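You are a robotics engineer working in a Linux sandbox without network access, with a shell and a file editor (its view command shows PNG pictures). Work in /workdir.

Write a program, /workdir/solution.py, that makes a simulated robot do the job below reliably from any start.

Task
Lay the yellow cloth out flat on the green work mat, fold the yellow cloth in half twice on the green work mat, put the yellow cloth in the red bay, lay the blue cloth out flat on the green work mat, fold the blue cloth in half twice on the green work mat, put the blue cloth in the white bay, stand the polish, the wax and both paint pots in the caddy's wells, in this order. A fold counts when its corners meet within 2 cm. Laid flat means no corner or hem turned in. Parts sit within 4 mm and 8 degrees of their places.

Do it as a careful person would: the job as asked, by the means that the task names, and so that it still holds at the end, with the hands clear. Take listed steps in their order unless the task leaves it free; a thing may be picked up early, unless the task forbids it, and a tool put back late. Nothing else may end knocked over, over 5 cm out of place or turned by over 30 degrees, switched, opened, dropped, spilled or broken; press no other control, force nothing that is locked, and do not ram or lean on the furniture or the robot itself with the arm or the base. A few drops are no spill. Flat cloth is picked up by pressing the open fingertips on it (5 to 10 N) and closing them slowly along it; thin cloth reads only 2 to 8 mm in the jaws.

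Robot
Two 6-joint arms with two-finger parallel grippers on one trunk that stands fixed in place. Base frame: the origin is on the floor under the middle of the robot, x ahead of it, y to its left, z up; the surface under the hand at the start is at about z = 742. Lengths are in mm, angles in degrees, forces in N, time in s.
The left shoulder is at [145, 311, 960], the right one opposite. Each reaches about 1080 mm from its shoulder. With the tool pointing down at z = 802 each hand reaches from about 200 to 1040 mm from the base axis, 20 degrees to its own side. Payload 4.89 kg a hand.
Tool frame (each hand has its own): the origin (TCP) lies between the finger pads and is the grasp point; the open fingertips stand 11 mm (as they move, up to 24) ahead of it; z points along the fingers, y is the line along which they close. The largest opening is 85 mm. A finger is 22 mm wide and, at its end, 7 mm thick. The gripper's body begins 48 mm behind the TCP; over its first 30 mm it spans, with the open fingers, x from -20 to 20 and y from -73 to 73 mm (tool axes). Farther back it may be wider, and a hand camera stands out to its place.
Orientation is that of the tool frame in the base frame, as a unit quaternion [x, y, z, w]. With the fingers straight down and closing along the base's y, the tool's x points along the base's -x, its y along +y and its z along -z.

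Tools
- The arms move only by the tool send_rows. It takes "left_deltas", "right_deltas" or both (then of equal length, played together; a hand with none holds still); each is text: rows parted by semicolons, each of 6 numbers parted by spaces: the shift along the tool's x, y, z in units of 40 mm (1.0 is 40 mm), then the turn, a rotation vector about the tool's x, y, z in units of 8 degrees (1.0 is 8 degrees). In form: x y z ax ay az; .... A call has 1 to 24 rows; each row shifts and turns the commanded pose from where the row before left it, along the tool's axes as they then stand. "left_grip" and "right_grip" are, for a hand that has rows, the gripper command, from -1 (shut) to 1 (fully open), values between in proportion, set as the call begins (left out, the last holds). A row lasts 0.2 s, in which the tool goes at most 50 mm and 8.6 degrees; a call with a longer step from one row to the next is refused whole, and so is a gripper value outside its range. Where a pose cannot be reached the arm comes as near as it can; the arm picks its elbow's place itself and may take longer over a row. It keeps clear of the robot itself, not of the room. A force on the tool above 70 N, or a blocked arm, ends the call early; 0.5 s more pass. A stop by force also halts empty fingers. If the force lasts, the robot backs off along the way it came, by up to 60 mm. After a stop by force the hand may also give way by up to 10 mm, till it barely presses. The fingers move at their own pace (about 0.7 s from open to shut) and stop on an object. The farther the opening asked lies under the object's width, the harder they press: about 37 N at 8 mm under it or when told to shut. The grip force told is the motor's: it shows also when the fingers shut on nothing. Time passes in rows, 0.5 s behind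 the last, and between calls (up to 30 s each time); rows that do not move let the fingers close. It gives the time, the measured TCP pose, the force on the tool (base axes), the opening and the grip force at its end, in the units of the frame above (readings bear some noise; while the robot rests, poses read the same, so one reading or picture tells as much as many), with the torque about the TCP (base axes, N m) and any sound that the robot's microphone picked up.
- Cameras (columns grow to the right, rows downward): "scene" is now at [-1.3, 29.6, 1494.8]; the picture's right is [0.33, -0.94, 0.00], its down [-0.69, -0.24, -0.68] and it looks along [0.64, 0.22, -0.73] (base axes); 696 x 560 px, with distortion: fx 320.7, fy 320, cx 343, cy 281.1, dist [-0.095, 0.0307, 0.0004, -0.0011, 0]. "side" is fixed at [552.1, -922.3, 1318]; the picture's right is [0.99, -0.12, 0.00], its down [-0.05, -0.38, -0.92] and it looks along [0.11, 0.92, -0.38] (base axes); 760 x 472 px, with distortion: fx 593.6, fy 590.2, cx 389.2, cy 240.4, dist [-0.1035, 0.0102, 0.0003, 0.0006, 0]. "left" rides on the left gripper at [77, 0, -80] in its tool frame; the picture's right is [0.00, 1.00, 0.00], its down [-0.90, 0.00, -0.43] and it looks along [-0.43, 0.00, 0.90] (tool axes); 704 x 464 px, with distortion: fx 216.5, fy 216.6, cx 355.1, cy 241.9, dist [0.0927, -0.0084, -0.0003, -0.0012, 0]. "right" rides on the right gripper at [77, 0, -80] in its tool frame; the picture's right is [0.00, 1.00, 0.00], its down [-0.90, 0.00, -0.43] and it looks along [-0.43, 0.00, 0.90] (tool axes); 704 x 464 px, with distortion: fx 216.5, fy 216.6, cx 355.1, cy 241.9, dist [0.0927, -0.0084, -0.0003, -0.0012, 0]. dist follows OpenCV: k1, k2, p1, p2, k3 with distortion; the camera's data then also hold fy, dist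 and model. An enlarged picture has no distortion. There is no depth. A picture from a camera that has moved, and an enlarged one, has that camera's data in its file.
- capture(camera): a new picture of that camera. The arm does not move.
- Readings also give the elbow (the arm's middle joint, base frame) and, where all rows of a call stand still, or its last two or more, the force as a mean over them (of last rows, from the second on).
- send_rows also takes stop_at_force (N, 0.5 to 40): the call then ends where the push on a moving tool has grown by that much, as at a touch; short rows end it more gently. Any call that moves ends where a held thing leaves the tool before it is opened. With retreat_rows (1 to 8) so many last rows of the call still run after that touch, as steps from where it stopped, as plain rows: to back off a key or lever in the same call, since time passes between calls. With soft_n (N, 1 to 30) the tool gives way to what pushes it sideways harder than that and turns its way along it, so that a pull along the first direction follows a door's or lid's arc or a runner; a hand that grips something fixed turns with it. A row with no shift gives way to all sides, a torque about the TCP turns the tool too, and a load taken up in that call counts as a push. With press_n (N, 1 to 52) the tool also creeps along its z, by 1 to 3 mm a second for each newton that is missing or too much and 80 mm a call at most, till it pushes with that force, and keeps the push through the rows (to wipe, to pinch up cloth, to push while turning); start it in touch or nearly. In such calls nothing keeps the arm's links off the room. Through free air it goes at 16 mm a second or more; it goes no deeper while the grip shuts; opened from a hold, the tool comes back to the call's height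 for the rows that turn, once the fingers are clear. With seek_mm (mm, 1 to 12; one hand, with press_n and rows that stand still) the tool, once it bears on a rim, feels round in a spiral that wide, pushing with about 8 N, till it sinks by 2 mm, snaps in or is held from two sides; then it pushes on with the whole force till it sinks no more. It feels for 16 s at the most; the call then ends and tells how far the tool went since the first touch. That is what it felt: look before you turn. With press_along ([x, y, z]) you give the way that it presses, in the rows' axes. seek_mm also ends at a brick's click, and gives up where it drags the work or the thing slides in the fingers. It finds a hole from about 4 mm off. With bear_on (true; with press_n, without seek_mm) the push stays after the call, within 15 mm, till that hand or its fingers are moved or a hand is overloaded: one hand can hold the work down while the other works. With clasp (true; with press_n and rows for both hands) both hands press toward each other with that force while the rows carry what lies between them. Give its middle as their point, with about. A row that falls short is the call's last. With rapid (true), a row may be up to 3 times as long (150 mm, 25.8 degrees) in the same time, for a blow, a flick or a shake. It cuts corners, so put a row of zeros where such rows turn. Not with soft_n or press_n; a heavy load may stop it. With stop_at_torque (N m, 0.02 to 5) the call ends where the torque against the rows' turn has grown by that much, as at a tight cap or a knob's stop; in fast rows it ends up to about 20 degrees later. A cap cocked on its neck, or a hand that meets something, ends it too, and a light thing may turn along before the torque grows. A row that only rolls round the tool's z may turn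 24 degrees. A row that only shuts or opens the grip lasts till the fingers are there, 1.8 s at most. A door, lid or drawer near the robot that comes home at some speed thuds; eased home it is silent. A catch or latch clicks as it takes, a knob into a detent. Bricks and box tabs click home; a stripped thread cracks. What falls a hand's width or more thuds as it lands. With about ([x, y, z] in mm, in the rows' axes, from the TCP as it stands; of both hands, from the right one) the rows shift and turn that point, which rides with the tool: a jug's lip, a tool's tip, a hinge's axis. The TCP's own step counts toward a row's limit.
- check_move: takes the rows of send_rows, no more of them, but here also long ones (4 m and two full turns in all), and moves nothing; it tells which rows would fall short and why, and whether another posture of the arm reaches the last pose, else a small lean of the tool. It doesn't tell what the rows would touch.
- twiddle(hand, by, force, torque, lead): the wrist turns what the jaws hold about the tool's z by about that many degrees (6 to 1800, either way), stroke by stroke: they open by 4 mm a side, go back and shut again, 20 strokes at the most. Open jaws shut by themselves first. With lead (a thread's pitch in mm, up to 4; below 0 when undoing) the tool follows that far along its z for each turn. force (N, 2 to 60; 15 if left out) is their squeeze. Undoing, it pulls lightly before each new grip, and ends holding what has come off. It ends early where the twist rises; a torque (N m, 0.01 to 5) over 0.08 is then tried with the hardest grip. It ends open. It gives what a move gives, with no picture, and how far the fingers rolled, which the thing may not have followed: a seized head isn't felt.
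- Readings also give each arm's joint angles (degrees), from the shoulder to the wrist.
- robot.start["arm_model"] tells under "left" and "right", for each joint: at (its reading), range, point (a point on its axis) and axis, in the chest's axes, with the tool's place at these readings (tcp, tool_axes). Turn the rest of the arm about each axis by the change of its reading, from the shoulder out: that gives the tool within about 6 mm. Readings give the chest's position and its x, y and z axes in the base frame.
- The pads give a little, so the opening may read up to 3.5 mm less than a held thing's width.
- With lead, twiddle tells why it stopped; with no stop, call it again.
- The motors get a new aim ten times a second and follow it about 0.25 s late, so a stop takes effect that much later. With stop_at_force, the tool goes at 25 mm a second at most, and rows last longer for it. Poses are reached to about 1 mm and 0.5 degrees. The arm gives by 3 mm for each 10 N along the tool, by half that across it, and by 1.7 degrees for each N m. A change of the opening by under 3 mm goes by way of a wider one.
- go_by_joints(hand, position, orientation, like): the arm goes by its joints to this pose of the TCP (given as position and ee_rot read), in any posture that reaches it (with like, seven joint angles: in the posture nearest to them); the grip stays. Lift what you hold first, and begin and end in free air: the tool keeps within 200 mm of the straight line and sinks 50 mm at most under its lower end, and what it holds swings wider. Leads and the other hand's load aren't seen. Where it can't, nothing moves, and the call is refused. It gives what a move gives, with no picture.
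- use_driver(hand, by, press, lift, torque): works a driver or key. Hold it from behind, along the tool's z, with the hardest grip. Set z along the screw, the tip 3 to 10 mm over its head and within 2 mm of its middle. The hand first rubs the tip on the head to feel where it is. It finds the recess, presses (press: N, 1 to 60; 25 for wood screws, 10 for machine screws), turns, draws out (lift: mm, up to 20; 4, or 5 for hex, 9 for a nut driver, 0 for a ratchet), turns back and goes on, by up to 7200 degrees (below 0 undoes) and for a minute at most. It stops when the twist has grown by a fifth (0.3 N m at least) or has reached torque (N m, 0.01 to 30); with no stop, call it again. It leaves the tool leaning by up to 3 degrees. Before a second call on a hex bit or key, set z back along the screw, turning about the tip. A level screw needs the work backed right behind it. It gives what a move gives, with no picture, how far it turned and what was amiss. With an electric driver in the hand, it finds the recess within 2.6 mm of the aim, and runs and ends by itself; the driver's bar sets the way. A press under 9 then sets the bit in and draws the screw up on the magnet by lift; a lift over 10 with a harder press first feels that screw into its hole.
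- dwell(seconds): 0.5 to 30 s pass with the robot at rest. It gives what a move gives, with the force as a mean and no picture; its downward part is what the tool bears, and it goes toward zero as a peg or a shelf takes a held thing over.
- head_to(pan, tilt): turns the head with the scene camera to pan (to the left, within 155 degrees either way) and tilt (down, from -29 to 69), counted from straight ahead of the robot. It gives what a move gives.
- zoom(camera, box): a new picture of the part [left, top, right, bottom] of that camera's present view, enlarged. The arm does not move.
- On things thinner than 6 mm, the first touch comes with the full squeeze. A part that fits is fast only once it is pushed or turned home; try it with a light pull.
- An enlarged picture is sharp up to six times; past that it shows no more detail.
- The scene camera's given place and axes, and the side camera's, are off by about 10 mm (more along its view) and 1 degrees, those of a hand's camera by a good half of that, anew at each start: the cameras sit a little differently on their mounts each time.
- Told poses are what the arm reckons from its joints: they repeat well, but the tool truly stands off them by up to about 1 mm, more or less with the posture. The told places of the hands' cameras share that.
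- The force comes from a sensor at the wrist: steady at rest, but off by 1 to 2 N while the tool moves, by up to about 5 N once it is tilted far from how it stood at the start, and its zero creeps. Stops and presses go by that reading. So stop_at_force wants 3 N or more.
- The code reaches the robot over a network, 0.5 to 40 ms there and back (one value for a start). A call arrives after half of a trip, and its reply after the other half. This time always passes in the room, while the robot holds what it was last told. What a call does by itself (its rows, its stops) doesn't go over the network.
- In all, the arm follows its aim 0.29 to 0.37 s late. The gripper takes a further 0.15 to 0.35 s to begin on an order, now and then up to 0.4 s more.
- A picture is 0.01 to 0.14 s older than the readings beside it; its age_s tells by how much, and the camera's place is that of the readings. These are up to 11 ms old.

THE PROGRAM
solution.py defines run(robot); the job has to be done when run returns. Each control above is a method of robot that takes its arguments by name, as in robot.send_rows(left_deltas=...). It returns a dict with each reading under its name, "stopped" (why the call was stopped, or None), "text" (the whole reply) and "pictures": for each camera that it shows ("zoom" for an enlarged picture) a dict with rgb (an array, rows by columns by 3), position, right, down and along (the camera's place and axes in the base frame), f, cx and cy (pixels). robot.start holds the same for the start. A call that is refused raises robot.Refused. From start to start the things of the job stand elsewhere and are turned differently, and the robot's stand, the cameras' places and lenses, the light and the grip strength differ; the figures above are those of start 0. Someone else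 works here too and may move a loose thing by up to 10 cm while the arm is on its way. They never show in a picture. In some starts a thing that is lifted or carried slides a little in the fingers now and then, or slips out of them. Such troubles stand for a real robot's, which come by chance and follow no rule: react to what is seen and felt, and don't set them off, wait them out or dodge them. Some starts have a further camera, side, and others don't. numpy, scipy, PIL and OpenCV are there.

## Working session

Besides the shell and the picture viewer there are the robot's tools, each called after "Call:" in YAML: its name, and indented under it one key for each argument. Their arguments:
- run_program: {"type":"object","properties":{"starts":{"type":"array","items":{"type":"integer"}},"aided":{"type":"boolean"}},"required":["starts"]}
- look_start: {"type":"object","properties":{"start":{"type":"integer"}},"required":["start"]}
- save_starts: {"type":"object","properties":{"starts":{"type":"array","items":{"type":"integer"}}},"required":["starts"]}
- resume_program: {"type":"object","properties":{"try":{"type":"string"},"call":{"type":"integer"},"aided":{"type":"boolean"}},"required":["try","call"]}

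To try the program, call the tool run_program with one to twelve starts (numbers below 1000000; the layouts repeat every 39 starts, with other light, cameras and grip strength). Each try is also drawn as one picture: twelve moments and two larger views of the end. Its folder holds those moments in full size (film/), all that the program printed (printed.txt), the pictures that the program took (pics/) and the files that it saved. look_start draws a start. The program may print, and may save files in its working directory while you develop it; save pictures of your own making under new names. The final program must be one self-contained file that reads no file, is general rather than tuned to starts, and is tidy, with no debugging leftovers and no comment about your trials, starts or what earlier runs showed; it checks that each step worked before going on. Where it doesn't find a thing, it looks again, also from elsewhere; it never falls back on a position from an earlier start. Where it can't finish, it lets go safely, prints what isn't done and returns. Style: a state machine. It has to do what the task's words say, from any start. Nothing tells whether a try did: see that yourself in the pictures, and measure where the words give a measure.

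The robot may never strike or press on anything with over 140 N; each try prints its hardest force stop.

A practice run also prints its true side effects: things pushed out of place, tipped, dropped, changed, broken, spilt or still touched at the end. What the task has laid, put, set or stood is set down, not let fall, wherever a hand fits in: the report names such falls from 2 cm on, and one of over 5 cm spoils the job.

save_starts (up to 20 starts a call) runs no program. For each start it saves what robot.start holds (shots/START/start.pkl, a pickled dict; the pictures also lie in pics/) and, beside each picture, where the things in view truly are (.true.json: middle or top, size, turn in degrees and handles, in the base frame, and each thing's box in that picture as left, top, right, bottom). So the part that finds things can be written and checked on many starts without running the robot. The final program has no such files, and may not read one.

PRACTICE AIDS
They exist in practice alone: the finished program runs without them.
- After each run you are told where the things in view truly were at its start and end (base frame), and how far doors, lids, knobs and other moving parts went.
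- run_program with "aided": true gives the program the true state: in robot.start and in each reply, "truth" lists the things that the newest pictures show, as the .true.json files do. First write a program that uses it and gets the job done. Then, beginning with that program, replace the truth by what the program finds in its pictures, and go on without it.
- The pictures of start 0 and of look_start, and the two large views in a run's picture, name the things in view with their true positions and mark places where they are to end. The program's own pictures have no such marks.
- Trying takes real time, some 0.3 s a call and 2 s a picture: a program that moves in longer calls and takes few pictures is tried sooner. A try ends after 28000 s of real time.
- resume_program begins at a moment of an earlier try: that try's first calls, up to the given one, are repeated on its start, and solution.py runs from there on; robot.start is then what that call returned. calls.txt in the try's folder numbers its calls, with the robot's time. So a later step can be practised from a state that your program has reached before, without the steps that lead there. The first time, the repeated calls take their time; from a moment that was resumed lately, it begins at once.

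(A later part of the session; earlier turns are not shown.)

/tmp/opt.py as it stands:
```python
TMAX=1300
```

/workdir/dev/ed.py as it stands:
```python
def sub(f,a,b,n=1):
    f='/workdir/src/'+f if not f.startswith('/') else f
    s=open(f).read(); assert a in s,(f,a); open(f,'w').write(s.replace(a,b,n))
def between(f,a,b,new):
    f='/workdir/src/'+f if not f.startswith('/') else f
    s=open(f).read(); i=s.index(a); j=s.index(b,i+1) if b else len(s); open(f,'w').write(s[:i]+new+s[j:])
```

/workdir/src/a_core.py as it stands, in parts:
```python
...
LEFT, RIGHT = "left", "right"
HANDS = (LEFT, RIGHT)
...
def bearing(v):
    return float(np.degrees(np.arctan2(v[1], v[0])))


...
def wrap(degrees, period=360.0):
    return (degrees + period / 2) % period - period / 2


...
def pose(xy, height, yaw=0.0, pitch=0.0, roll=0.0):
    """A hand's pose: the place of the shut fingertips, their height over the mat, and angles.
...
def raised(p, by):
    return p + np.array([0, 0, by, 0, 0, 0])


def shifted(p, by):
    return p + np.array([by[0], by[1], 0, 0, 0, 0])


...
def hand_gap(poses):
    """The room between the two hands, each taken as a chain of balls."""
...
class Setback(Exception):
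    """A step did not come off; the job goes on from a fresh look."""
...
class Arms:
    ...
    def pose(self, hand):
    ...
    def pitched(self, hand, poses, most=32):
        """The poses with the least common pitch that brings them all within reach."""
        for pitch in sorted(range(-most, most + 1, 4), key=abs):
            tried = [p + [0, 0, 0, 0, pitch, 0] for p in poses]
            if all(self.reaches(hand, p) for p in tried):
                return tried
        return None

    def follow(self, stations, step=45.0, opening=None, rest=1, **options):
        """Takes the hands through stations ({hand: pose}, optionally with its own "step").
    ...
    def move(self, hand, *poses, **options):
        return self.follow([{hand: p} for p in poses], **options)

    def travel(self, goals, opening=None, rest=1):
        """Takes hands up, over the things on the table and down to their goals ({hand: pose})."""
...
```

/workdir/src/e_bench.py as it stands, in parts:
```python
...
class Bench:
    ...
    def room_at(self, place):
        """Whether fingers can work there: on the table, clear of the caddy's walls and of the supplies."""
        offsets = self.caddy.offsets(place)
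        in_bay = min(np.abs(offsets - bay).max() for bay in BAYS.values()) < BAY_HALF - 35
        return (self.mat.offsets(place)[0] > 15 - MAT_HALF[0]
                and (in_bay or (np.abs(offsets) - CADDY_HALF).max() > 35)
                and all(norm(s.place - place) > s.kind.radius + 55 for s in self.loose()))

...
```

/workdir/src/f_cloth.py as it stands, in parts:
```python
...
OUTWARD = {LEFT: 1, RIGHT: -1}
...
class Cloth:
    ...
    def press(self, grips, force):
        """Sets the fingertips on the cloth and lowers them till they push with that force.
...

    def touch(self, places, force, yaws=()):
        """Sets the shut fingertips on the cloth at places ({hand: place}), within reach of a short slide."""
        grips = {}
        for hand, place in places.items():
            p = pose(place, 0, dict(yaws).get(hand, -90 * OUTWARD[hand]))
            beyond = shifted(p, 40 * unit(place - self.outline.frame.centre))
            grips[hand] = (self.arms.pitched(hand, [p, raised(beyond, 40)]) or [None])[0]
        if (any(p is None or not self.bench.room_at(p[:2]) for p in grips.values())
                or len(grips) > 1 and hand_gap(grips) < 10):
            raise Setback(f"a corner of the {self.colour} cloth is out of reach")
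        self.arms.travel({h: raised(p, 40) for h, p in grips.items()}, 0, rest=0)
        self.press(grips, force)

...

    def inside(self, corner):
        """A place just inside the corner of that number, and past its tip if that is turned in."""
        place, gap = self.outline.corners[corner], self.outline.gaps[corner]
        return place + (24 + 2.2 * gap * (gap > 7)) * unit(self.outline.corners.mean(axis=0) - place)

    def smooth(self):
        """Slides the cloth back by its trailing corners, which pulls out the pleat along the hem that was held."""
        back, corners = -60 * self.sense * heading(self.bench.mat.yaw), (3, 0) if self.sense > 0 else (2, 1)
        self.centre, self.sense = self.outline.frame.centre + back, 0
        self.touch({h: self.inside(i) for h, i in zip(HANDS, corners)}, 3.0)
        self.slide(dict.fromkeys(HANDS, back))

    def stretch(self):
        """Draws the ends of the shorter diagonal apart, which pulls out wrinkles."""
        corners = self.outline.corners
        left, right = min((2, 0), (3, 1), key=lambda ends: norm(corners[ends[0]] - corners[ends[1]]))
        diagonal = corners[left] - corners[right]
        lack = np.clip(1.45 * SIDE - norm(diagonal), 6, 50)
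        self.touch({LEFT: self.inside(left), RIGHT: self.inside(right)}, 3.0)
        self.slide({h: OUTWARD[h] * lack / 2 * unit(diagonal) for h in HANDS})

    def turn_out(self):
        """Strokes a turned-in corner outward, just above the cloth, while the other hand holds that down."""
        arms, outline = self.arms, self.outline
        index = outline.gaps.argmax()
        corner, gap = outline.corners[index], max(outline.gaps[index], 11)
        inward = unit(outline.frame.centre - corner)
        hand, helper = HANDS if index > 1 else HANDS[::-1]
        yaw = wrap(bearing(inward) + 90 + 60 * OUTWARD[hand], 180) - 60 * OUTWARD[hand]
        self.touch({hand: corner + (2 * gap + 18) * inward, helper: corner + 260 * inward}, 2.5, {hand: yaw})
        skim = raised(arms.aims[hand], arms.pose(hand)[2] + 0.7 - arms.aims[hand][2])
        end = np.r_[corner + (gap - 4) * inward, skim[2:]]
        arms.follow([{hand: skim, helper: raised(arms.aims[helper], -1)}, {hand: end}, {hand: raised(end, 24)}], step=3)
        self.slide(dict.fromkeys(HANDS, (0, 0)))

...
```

```bash
cd /workdir; cat > /tmp/ed3.py <<'EOF'
exec(open('/workdir/dev/ed.py').read())
F='f_cloth.py'
between(F,'    def touch(self, places','    def inside','''    def touch(self, places, shifts, force, yaws=()):
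        """Sets the shut fingertips on the cloth at places ({hand: place}), leaning as the coming shifts need."""
        grips = {}
        for hand, place in places.items():
            p = pose(place, 0, dict(yaws).get(hand, -90 * OUTWARD[hand]))
            ends = self.arms.pitched(hand, [p, raised(shifted(p, shifts[hand]), 40)], 40)
            if ends is not None and self.bench.room_at(place):
                grips[hand] = ends[0]
        if len(grips) < 2 or hand_gap(grips) < 5:
            raise Setback(f"a corner of the {self.colour} cloth is out of reach")
        self.arms.travel({h: raised(p, 40) for h, p in grips.items()}, 0, rest=0)
        self.press(grips, force)

    def slide(self, corners, shifts):
        """Slides two corners (the left hand's and the right hand's) along the mat by shifts ({hand: shift})."""
        self.touch({h: self.inside(corner) for h, corner in zip(HANDS, corners)}, shifts, 3.0)
        ends = {h: shifted(self.arms.aims[h], by) for h, by in shifts.items()}
        self.arms.follow([ends | {"step": 7}, {h: raised(p, 30) for h, p in ends.items()}], step=15, rest=0)

''')
sub(F,'''        self.touch({h: self.inside(i) for h, i in zip(HANDS, corners)}, 3.0)
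        self.slide(dict.fromkeys(HANDS, back))''','''        self.slide(corners, dict.fromkeys(HANDS, back))''')
sub(F,'''        self.touch({LEFT: self.inside(left), RIGHT: self.inside(right)}, 3.0)
        self.slide({h:''','''        self.slide((left, right), {h:''')
sub(F,'''        self.touch({hand: corner + (2 * gap + 18) * inward, helper: corner + 260 * inward}, 2.5, {hand: yaw})''',
'''        self.touch({hand: corner + (2 * gap + 18) * inward, helper: corner + 260 * inward},
                   {hand: -40 * inward, helper: (0, 0)}, 2.5, {hand: yaw})''')
sub(F,'''        self.slide(dict.fromkeys(HANDS, (0, 0)))''','''        arms.move(helper, raised(arms.aims[helper], 30), step=15, rest=0)''')
sub(F,"wrap(bearing(inward) + 90 + 60 * OUTWARD[hand], 180) - 60 * OUTWARD[hand]","wrap(bearing(inward) + 90 + 15 * OUTWARD[hand], 180) - 15 * OUTWARD[hand]")
EOF
python3 /tmp/ed3.py; dev/mk.sh dev/main.py /tmp/opt.py;  python3 /tmp/t1.py | grep -v fold
```

```text
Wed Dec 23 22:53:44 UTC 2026
deadlock -19.779175539388177
(490, 95)
(490, 195)
    -60 hook3: n53 gap 89 bad [17, 0] st [456, 676] wx 435
    -60 str1: n50 gap 125 bad [1, 0] st [463, 669] wx 438
(490, 295)
    -60 hook0: n50 gap 14 bad [0, 0] st [454, 658] wx 309
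    -60 hook2: n49 gap 11 bad [0, 0] st [455, 710] wx 373
    50 hook0: n50 gap 20 bad [0, 0] st [461, 704] wx 419
    50 hook2: n49 gap 16 bad [0, 0] st [497, 758] wx 435
(540, 145)
(540, 245)
    -60 hook2: n49 gap 20 bad [0, 0] st [496, 686] wx 423
    50 hook2: n49 gap 24 bad [0, 0] st [543, 742] wx 439
(590, 195)
(640, 45)
(640, 195)
(640, 245)
    -60 hook2: n49 gap 24 bad [0, 0] st [576, 737] wx 438
(690, 195)
(740, 145)
    50 str1: SET
```

Call:
run_program:
  starts: [12,5,22,7,37,1]
  aided: true

```text
start 12: the program ran to its end; ended at 1301 s after 632 calls; force stops 0; side effects: none; picture: runs/073_start12/film.png
truly, at the start (base frame, mm): yellow cloth middle [425.0, 711.0, 754.0], its own corners [[379.0, 789.0, 741.0], [395.0, 702.0, 741.0], [444.0, 616.0, 741.0], [548.0, 722.0, 744.0]], 32% lying open; green work mat top [490.0, 295.0, 742.0], turned -90.0 degrees; red bay top [389.0, 103.0, 746.0], turned -90.0 degrees; blue cloth middle [694.0, 679.0, 755.0], its own corners [[597.0, 716.0, 749.0], [680.0, 655.0, 741.0], [820.0, 611.0, 741.0], [679.0, 782.0, 745.0]], 38% lying open; white bay top [617.0, 103.0, 746.0], turned -90.0 degrees; polish bottle middle [427.0, 443.0, 786.0], turned 62.0 degrees; wax tin middle [425.0, 355.0, 760.0], turned 136.0 degrees; paint pot middle [649.0, 417.0, 762.0], turned -49.0 degrees; paint pot middle [522.0, 295.0, 762.0], turned -166.0 degrees; polishing caddy middle [503.0, 103.0, 752.0], turned -90.0 degrees; instruction sheet middle [385.0, -150.0, 750.0], its own corners [[273.0, -87.0, 750.0], [288.0, -235.0, 750.0], [497.0, -213.0, 750.0], [482.0, -66.0, 750.0]], 100% lying open
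truly, at the end (base frame, mm): yellow cloth middle [478.0, 384.0, 746.0], its own corners [[356.0, 265.0, 744.0], [583.0, 275.0, 743.0], [602.0, 463.0, 743.0], [370.0, 463.0, 742.0]], 82% lying open; green work mat top [490.0, 295.0, 742.0], turned -90.0 degrees; red bay top [389.0, 103.0, 746.0], turned -90.0 degrees; blue cloth middle [694.0, 679.0, 755.0], its own corners [[597.0, 716.0, 749.0], [680.0, 655.0, 741.0], [820.0, 611.0, 741.0], [679.0, 782.0, 745.0]], 38% lying open; white bay top [617.0, 103.0, 746.0], turned -90.0 degrees; polish bottle middle [765.0, 485.0, 784.0], turned 63.0 degrees; wax tin middle [765.0, 244.0, 758.0], turned 135.0 degrees; paint pot middle [766.0, 404.0, 760.0], turned -49.0 degrees; paint pot middle [766.0, 325.0, 760.0], turned -166.0 degrees; polishing caddy middle [503.0, 103.0, 752.0], turned -90.0 degrees; instruction sheet middle [385.0, -150.0, 750.0], its own corners [[273.0, -87.0, 750.0], [288.0, -235.0, 750.0], [497.0, -213.0, 750.0], [482.0, -66.0, 750.0]], 100% lying open
truly, parts that move: parts scale tare button slides from 0 (shut) to 2 (open) mm: -0 at the start, -0 to -0 on the way, -0 at the end

start 5: the program ran to its end; ended at 1334 s after 615 calls; force stops 0; side effects: none; picture: runs/073_start5/film.png
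truly, at the start (base frame, mm): yellow cloth middle [487.0, 678.0, 755.0], its own corners [[399.0, 704.0, 741.0], [470.0, 665.0, 741.0], [573.0, 620.0, 741.0], [559.0, 764.0, 743.0]], 29% lying open; green work mat top [540.0, 245.0, 742.0], turned -90.0 degrees; red bay top [439.0, 53.0, 746.0], turned -90.0 degrees; blue cloth middle [705.0, 671.0, 756.0], its own corners [[615.0, 686.0, 751.0], [686.0, 616.0, 741.0], [778.0, 637.0, 779.0], [690.0, 746.0, 740.0]], 28% lying open; white bay top [667.0, 53.0, 746.0], turned -90.0 degrees; polish bottle middle [698.0, 459.0, 786.0], turned -72.0 degrees; wax tin middle [534.0, 437.0, 760.0], turned 154.0 degrees; paint pot middle [733.0, 334.0, 762.0], turned -171.0 degrees; paint pot middle [728.0, 271.0, 762.0], turned 130.0 degrees; polishing caddy middle [553.0, 53.0, 752.0], turned -90.0 degrees; instruction sheet middle [435.0, -200.0, 750.0], its own corners [[323.0, -137.0, 750.0], [338.0, -285.0, 750.0], [547.0, -263.0, 750.0], [532.0, -116.0, 750.0]], 100% lying open
truly, at the end (base frame, mm): yellow cloth middle [441.0, 55.0, 750.0], its own corners [[504.0, 115.0, 750.0], [504.0, 109.0, 747.0], [504.0, 111.0, 747.0], [503.0, 110.0, 751.0]], 26% lying open; green work mat top [540.0, 245.0, 742.0], turned -90.0 degrees; red bay top [439.0, 53.0, 746.0], turned -90.0 degrees; blue cloth middle [509.0, 323.0, 746.0], its own corners [[455.0, 197.0, 746.0], [578.0, 200.0, 743.0], [581.0, 447.0, 743.0], [458.0, 446.0, 743.0]], 68% lying open; white bay top [667.0, 53.0, 746.0], turned -90.0 degrees; polish bottle middle [816.0, 434.0, 784.0], turned -72.0 degrees; wax tin middle [815.0, 194.0, 758.0], turned 153.0 degrees; paint pot middle [816.0, 354.0, 760.0], turned -172.0 degrees; paint pot middle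 [816.0, 273.0, 760.0], turned 130.0 degrees; polishing caddy middle [553.0, 53.0, 752.0], turned -90.0 degrees; instruction sheet middle [435.0, -200.0, 750.0], its own corners [[323.0, -137.0, 750.0], [338.0, -285.0, 750.0], [547.0, -263.0, 750.0], [532.0, -116.0, 750.0]], 100% lying open
truly, parts that move: parts scale tare button slides from 0 (shut) to 2 (open) mm: -0 at the start, -0 to -0 on the way, -0 at the end

start 22: the program ran to its end; ended at 1320 s after 635 calls; force stops 0; side effects: none; picture: runs/073_start22/film.png
truly, at the start (base frame, mm): yellow cloth middle [588.0, 637.0, 758.0], its own corners [[526.0, 697.0, 749.0], [558.0, 625.0, 741.0], [607.0, 550.0, 741.0], [576.0, 641.0, 790.0]], 21% lying open; green work mat top [640.0, 195.0, 742.0], turned -90.0 degrees; red bay top [539.0, 3.0, 746.0], turned -90.0 degrees; blue cloth middle [815.0, 591.0, 755.0], its own corners [[710.0, 599.0, 741.0], [801.0, 562.0, 741.0], [940.0, 533.0, 741.0], [796.0, 690.0, 743.0]], 36% lying open; white bay top [767.0, 3.0, 746.0], turned -90.0 degrees; polish bottle middle [826.0, 363.0, 786.0], turned 20.0 degrees; wax tin middle [788.0, 182.0, 760.0], turned -107.0 degrees; paint pot middle [697.0, 167.0, 762.0], turned 177.0 degrees; paint pot middle [721.0, 269.0, 762.0], turned 151.0 degrees; polishing caddy middle [653.0, 3.0, 752.0], turned -90.0 degrees; instruction sheet middle [535.0, -250.0, 750.0], its own corners [[423.0, -188.0, 750.0], [438.0, -335.0, 750.0], [647.0, -313.0, 750.0], [632.0, -166.0, 750.0]], 100% lying open
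truly, at the end (base frame, mm): yellow cloth middle [637.0, 263.0, 755.0], its own corners [[585.0, 308.0, 743.0], [627.0, 310.0, 745.0], [652.0, 143.0, 745.0], [633.0, 150.0, 754.0]], 31% lying open; green work mat top [640.0, 195.0, 742.0], turned -90.0 degrees; red bay top [539.0, 3.0, 746.0], turned -90.0 degrees; blue cloth middle [815.0, 591.0, 755.0], its own corners [[710.0, 599.0, 741.0], [801.0, 562.0, 741.0], [940.0, 533.0, 741.0], [796.0, 690.0, 743.0]], 36% lying open; white bay top [767.0, 3.0, 746.0], turned -90.0 degrees; polish bottle middle [915.0, 386.0, 784.0], turned 21.0 degrees; wax tin middle [916.0, 147.0, 758.0], turned -107.0 degrees; paint pot middle [915.0, 226.0, 760.0], turned 177.0 degrees; paint pot middle [916.0, 306.0, 760.0], turned 151.0 degrees; polishing caddy middle [653.0, 3.0, 752.0], turned -90.0 degrees; instruction sheet middle [535.0, -250.0, 750.0], its own corners [[423.0, -188.0, 750.0], [438.0, -335.0, 750.0], [647.0, -313.0, 750.0], [632.0, -166.0, 750.0]], 100% lying open; parts scale tare button middle [729.0, -405.0, 769.0], slid to -0.0 (shut 0.0, open 2.0)
truly, parts that move: parts scale tare button slides from 0 (shut) to 2 (open) mm: -0 at the start, -0 to -0 on the way, -0 at the end; desk lamp switch slides from 0 (shut) to 2 (open) mm: -0 at the start, -0 to -0 on the way, -0 at the end

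start 7: the program ran to its end; ended at 1330 s after 614 calls; force stops 2, the hardest at 70 N; side effects: none; picture: runs/073_start7/film.png
truly, at the start (base frame, mm): yellow cloth middle [406.0, 541.0, 757.0], its own corners [[321.0, 556.0, 741.0], [392.0, 521.0, 741.0], [490.0, 490.0, 741.0], [453.0, 644.0, 746.0]], 28% lying open; green work mat top [490.0, 95.0, 742.0], turned -90.0 degrees; red bay top [389.0, -97.0, 746.0], turned -90.0 degrees; blue cloth middle [655.0, 469.0, 755.0], its own corners [[579.0, 499.0, 743.0], [635.0, 410.0, 741.0], [661.0, 408.0, 741.0], [671.0, 538.0, 741.0]], 26% lying open; white bay top [617.0, -97.0, 746.0], turned -90.0 degrees; polish bottle middle [636.0, 297.0, 786.0], turned -59.0 degrees; wax tin middle [720.0, 235.0, 760.0], turned -144.0 degrees; paint pot middle [545.0, 117.0, 762.0], turned -25.0 degrees; paint pot middle [468.0, 132.0, 762.0], turned 175.0 degrees; polishing caddy middle [503.0, -97.0, 752.0], turned -90.0 degrees
truly, at the end (base frame, mm): yellow cloth middle [390.0, -94.0, 749.0], its own corners [[454.0, -37.0, 747.0], [447.0, -39.0, 754.0], [447.0, -33.0, 748.0], [452.0, -40.0, 748.0]], 26% lying open; green work mat top [490.0, 95.0, 742.0], turned -90.0 degrees; red bay top [389.0, -96.0, 746.0], turned -90.0 degrees; blue cloth middle [568.0, 182.0, 746.0], its own corners [[680.0, 66.0, 746.0], [679.0, 279.0, 742.0], [451.0, 309.0, 743.0], [456.0, 69.0, 749.0]], 83% lying open; white bay top [617.0, -96.0, 746.0], turned -90.0 degrees; polish bottle middle [716.0, 47.0, 786.0], turned -59.0 degrees; wax tin middle [720.0, 235.0, 760.0], turned -144.0 degrees; paint pot middle [766.0, 127.0, 760.0], turned -25.0 degrees; paint pot middle [747.0, -33.0, 760.0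], turned 175.0 degrees; polishing caddy middle [503.0, -96.0, 752.0], turned -90.0 degrees
truly, parts that move: parts scale tare button slides from 0 (shut) to 2 (open) mm: -0 at the start, -0 to -0 on the way, -0 at the end; desk lamp switch slides from 0 (shut) to 2 (open) mm: -0 at the start, -0 to -0 on the way, -0 at the end

start 37: the program ran to its end; ended at 1332 s after 603 calls; force stops 0; side effects: none; picture: runs/073_start37/film.png
truly, at the start (base frame, mm): yellow cloth middle [639.0, 594.0, 757.0], its own corners [[575.0, 661.0, 747.0], [609.0, 599.0, 741.0], [660.0, 501.0, 741.0], [755.0, 628.0, 743.0]], 28% lying open; green work mat top [740.0, 145.0, 742.0], turned -90.0 degrees; red bay top [639.0, -47.0, 746.0], turned -90.0 degrees; blue cloth middle [923.0, 562.0, 753.0], its own corners [[826.0, 562.0, 743.0], [902.0, 516.0, 741.0], [1060.0, 533.0, 741.0], [887.0, 657.0, 742.0]], 37% lying open; white bay top [867.0, -47.0, 746.0], turned -90.0 degrees; polish bottle middle [870.0, 92.0, 786.0], turned -151.0 degrees; wax tin middle [733.0, 246.0, 760.0], turned 44.0 degrees; paint pot middle [937.0, 285.0, 762.0], turned 143.0 degrees; paint pot middle [696.0, 413.0, 762.0], turned 68.0 degrees; polishing caddy middle [753.0, -47.0, 752.0], turned -90.0 degrees; instruction sheet middle [635.0, -300.0, 750.0], its own corners [[523.0, -238.0, 750.0], [538.0, -385.0, 750.0], [747.0, -363.0, 750.0], [732.0, -216.0, 750.0]], 100% lying open
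truly, at the end (base frame, mm): yellow cloth middle [730.0, 237.0, 745.0], its own corners [[815.0, 318.0, 743.0], [848.0, 113.0, 743.0], [600.0, 113.0, 746.0], [615.0, 369.0, 743.0]], 88% lying open; green work mat top [740.0, 145.0, 742.0], turned -90.0 degrees; red bay top [639.0, -47.0, 746.0], turned -90.0 degrees; blue cloth middle [923.0, 562.0, 753.0], its own corners [[826.0, 562.0, 743.0], [902.0, 516.0, 741.0], [1060.0, 533.0, 741.0], [887.0, 657.0, 742.0]], 37% lying open; white bay top [867.0, -47.0, 746.0], turned -90.0 degrees; polish bottle middle [1015.0, 254.0, 784.0], turned -151.0 degrees; wax tin middle [995.0, 175.0, 758.0], turned 44.0 degrees; paint pot middle [1016.0, 334.0, 760.0], turned 143.0 degrees; paint pot middle [965.0, 95.0, 762.0], turned 69.0 degrees; polishing caddy middle [753.0, -47.0, 752.0], turned -90.0 degrees

start 1: the program ran to its end; ended at 1332 s after 662 calls; force stops 0; side effects: none; picture: runs/073_start1/film.png
truly, at the start (base frame, mm): yellow cloth middle [447.0, 550.0, 758.0], its own corners [[382.0, 616.0, 741.0], [414.0, 538.0, 741.0], [475.0, 456.0, 741.0], [435.0, 563.0, 782.0]], 22% lying open; green work mat top [540.0, 145.0, 742.0], turned -90.0 degrees; red bay top [439.0, -47.0, 746.0], turned -90.0 degrees; blue cloth middle [648.0, 536.0, 755.0], its own corners [[562.0, 569.0, 743.0], [625.0, 511.0, 740.0], [766.0, 472.0, 741.0], [627.0, 625.0, 743.0]], 34% lying open; white bay top [667.0, -47.0, 746.0], turned -90.0 degrees; polish bottle middle [669.0, 364.0, 786.0], turned 91.0 degrees; wax tin middle [658.0, 205.0, 760.0], turned -129.0 degrees; paint pot middle [537.0, 312.0, 762.0], turned -36.0 degrees; paint pot middle [650.0, 114.0, 762.0], turned 90.0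 degrees; polishing caddy middle [553.0, -47.0, 752.0], turned -90.0 degrees
truly, at the end (base frame, mm): yellow cloth middle [520.0, 224.0, 745.0], its own corners [[640.0, 96.0, 747.0], [442.0, 111.0, 747.0], [456.0, 351.0, 745.0], [628.0, 342.0, 744.0]], 81% lying open; green work mat top [540.0, 145.0, 742.0], turned -90.0 degrees; red bay top [439.0, -47.0, 746.0], turned -90.0 degrees; blue cloth middle [648.0, 536.0, 755.0], its own corners [[562.0, 569.0, 743.0], [625.0, 511.0, 740.0], [766.0, 472.0, 741.0], [627.0, 625.0, 743.0]], 34% lying open; white bay top [667.0, -47.0, 746.0], turned -90.0 degrees; polish bottle middle [816.0, 334.0, 784.0], turned 91.0 degrees; wax tin middle [815.0, 174.0, 758.0], turned -129.0 degrees; paint pot middle [816.0, 254.0, 760.0], turned -36.0 degrees; paint pot middle [815.0, 93.0, 760.0], turned 90.0 degrees; polishing caddy middle [553.0, -47.0, 752.0], turned -90.0 degrees; instruction sheet middle [435.0, -300.0, 750.0], its own corners [[323.0, -237.0, 750.0], [338.0, -385.0, 750.0], [547.0, -363.0, 750.0], [532.0, -216.0, 750.0]], 100% lying open
truly, parts that move: parts scale tare button slides from 0 (shut) to 2 (open) mm: -0 at the start, -0 to -0 on the way, -0 at the end
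```

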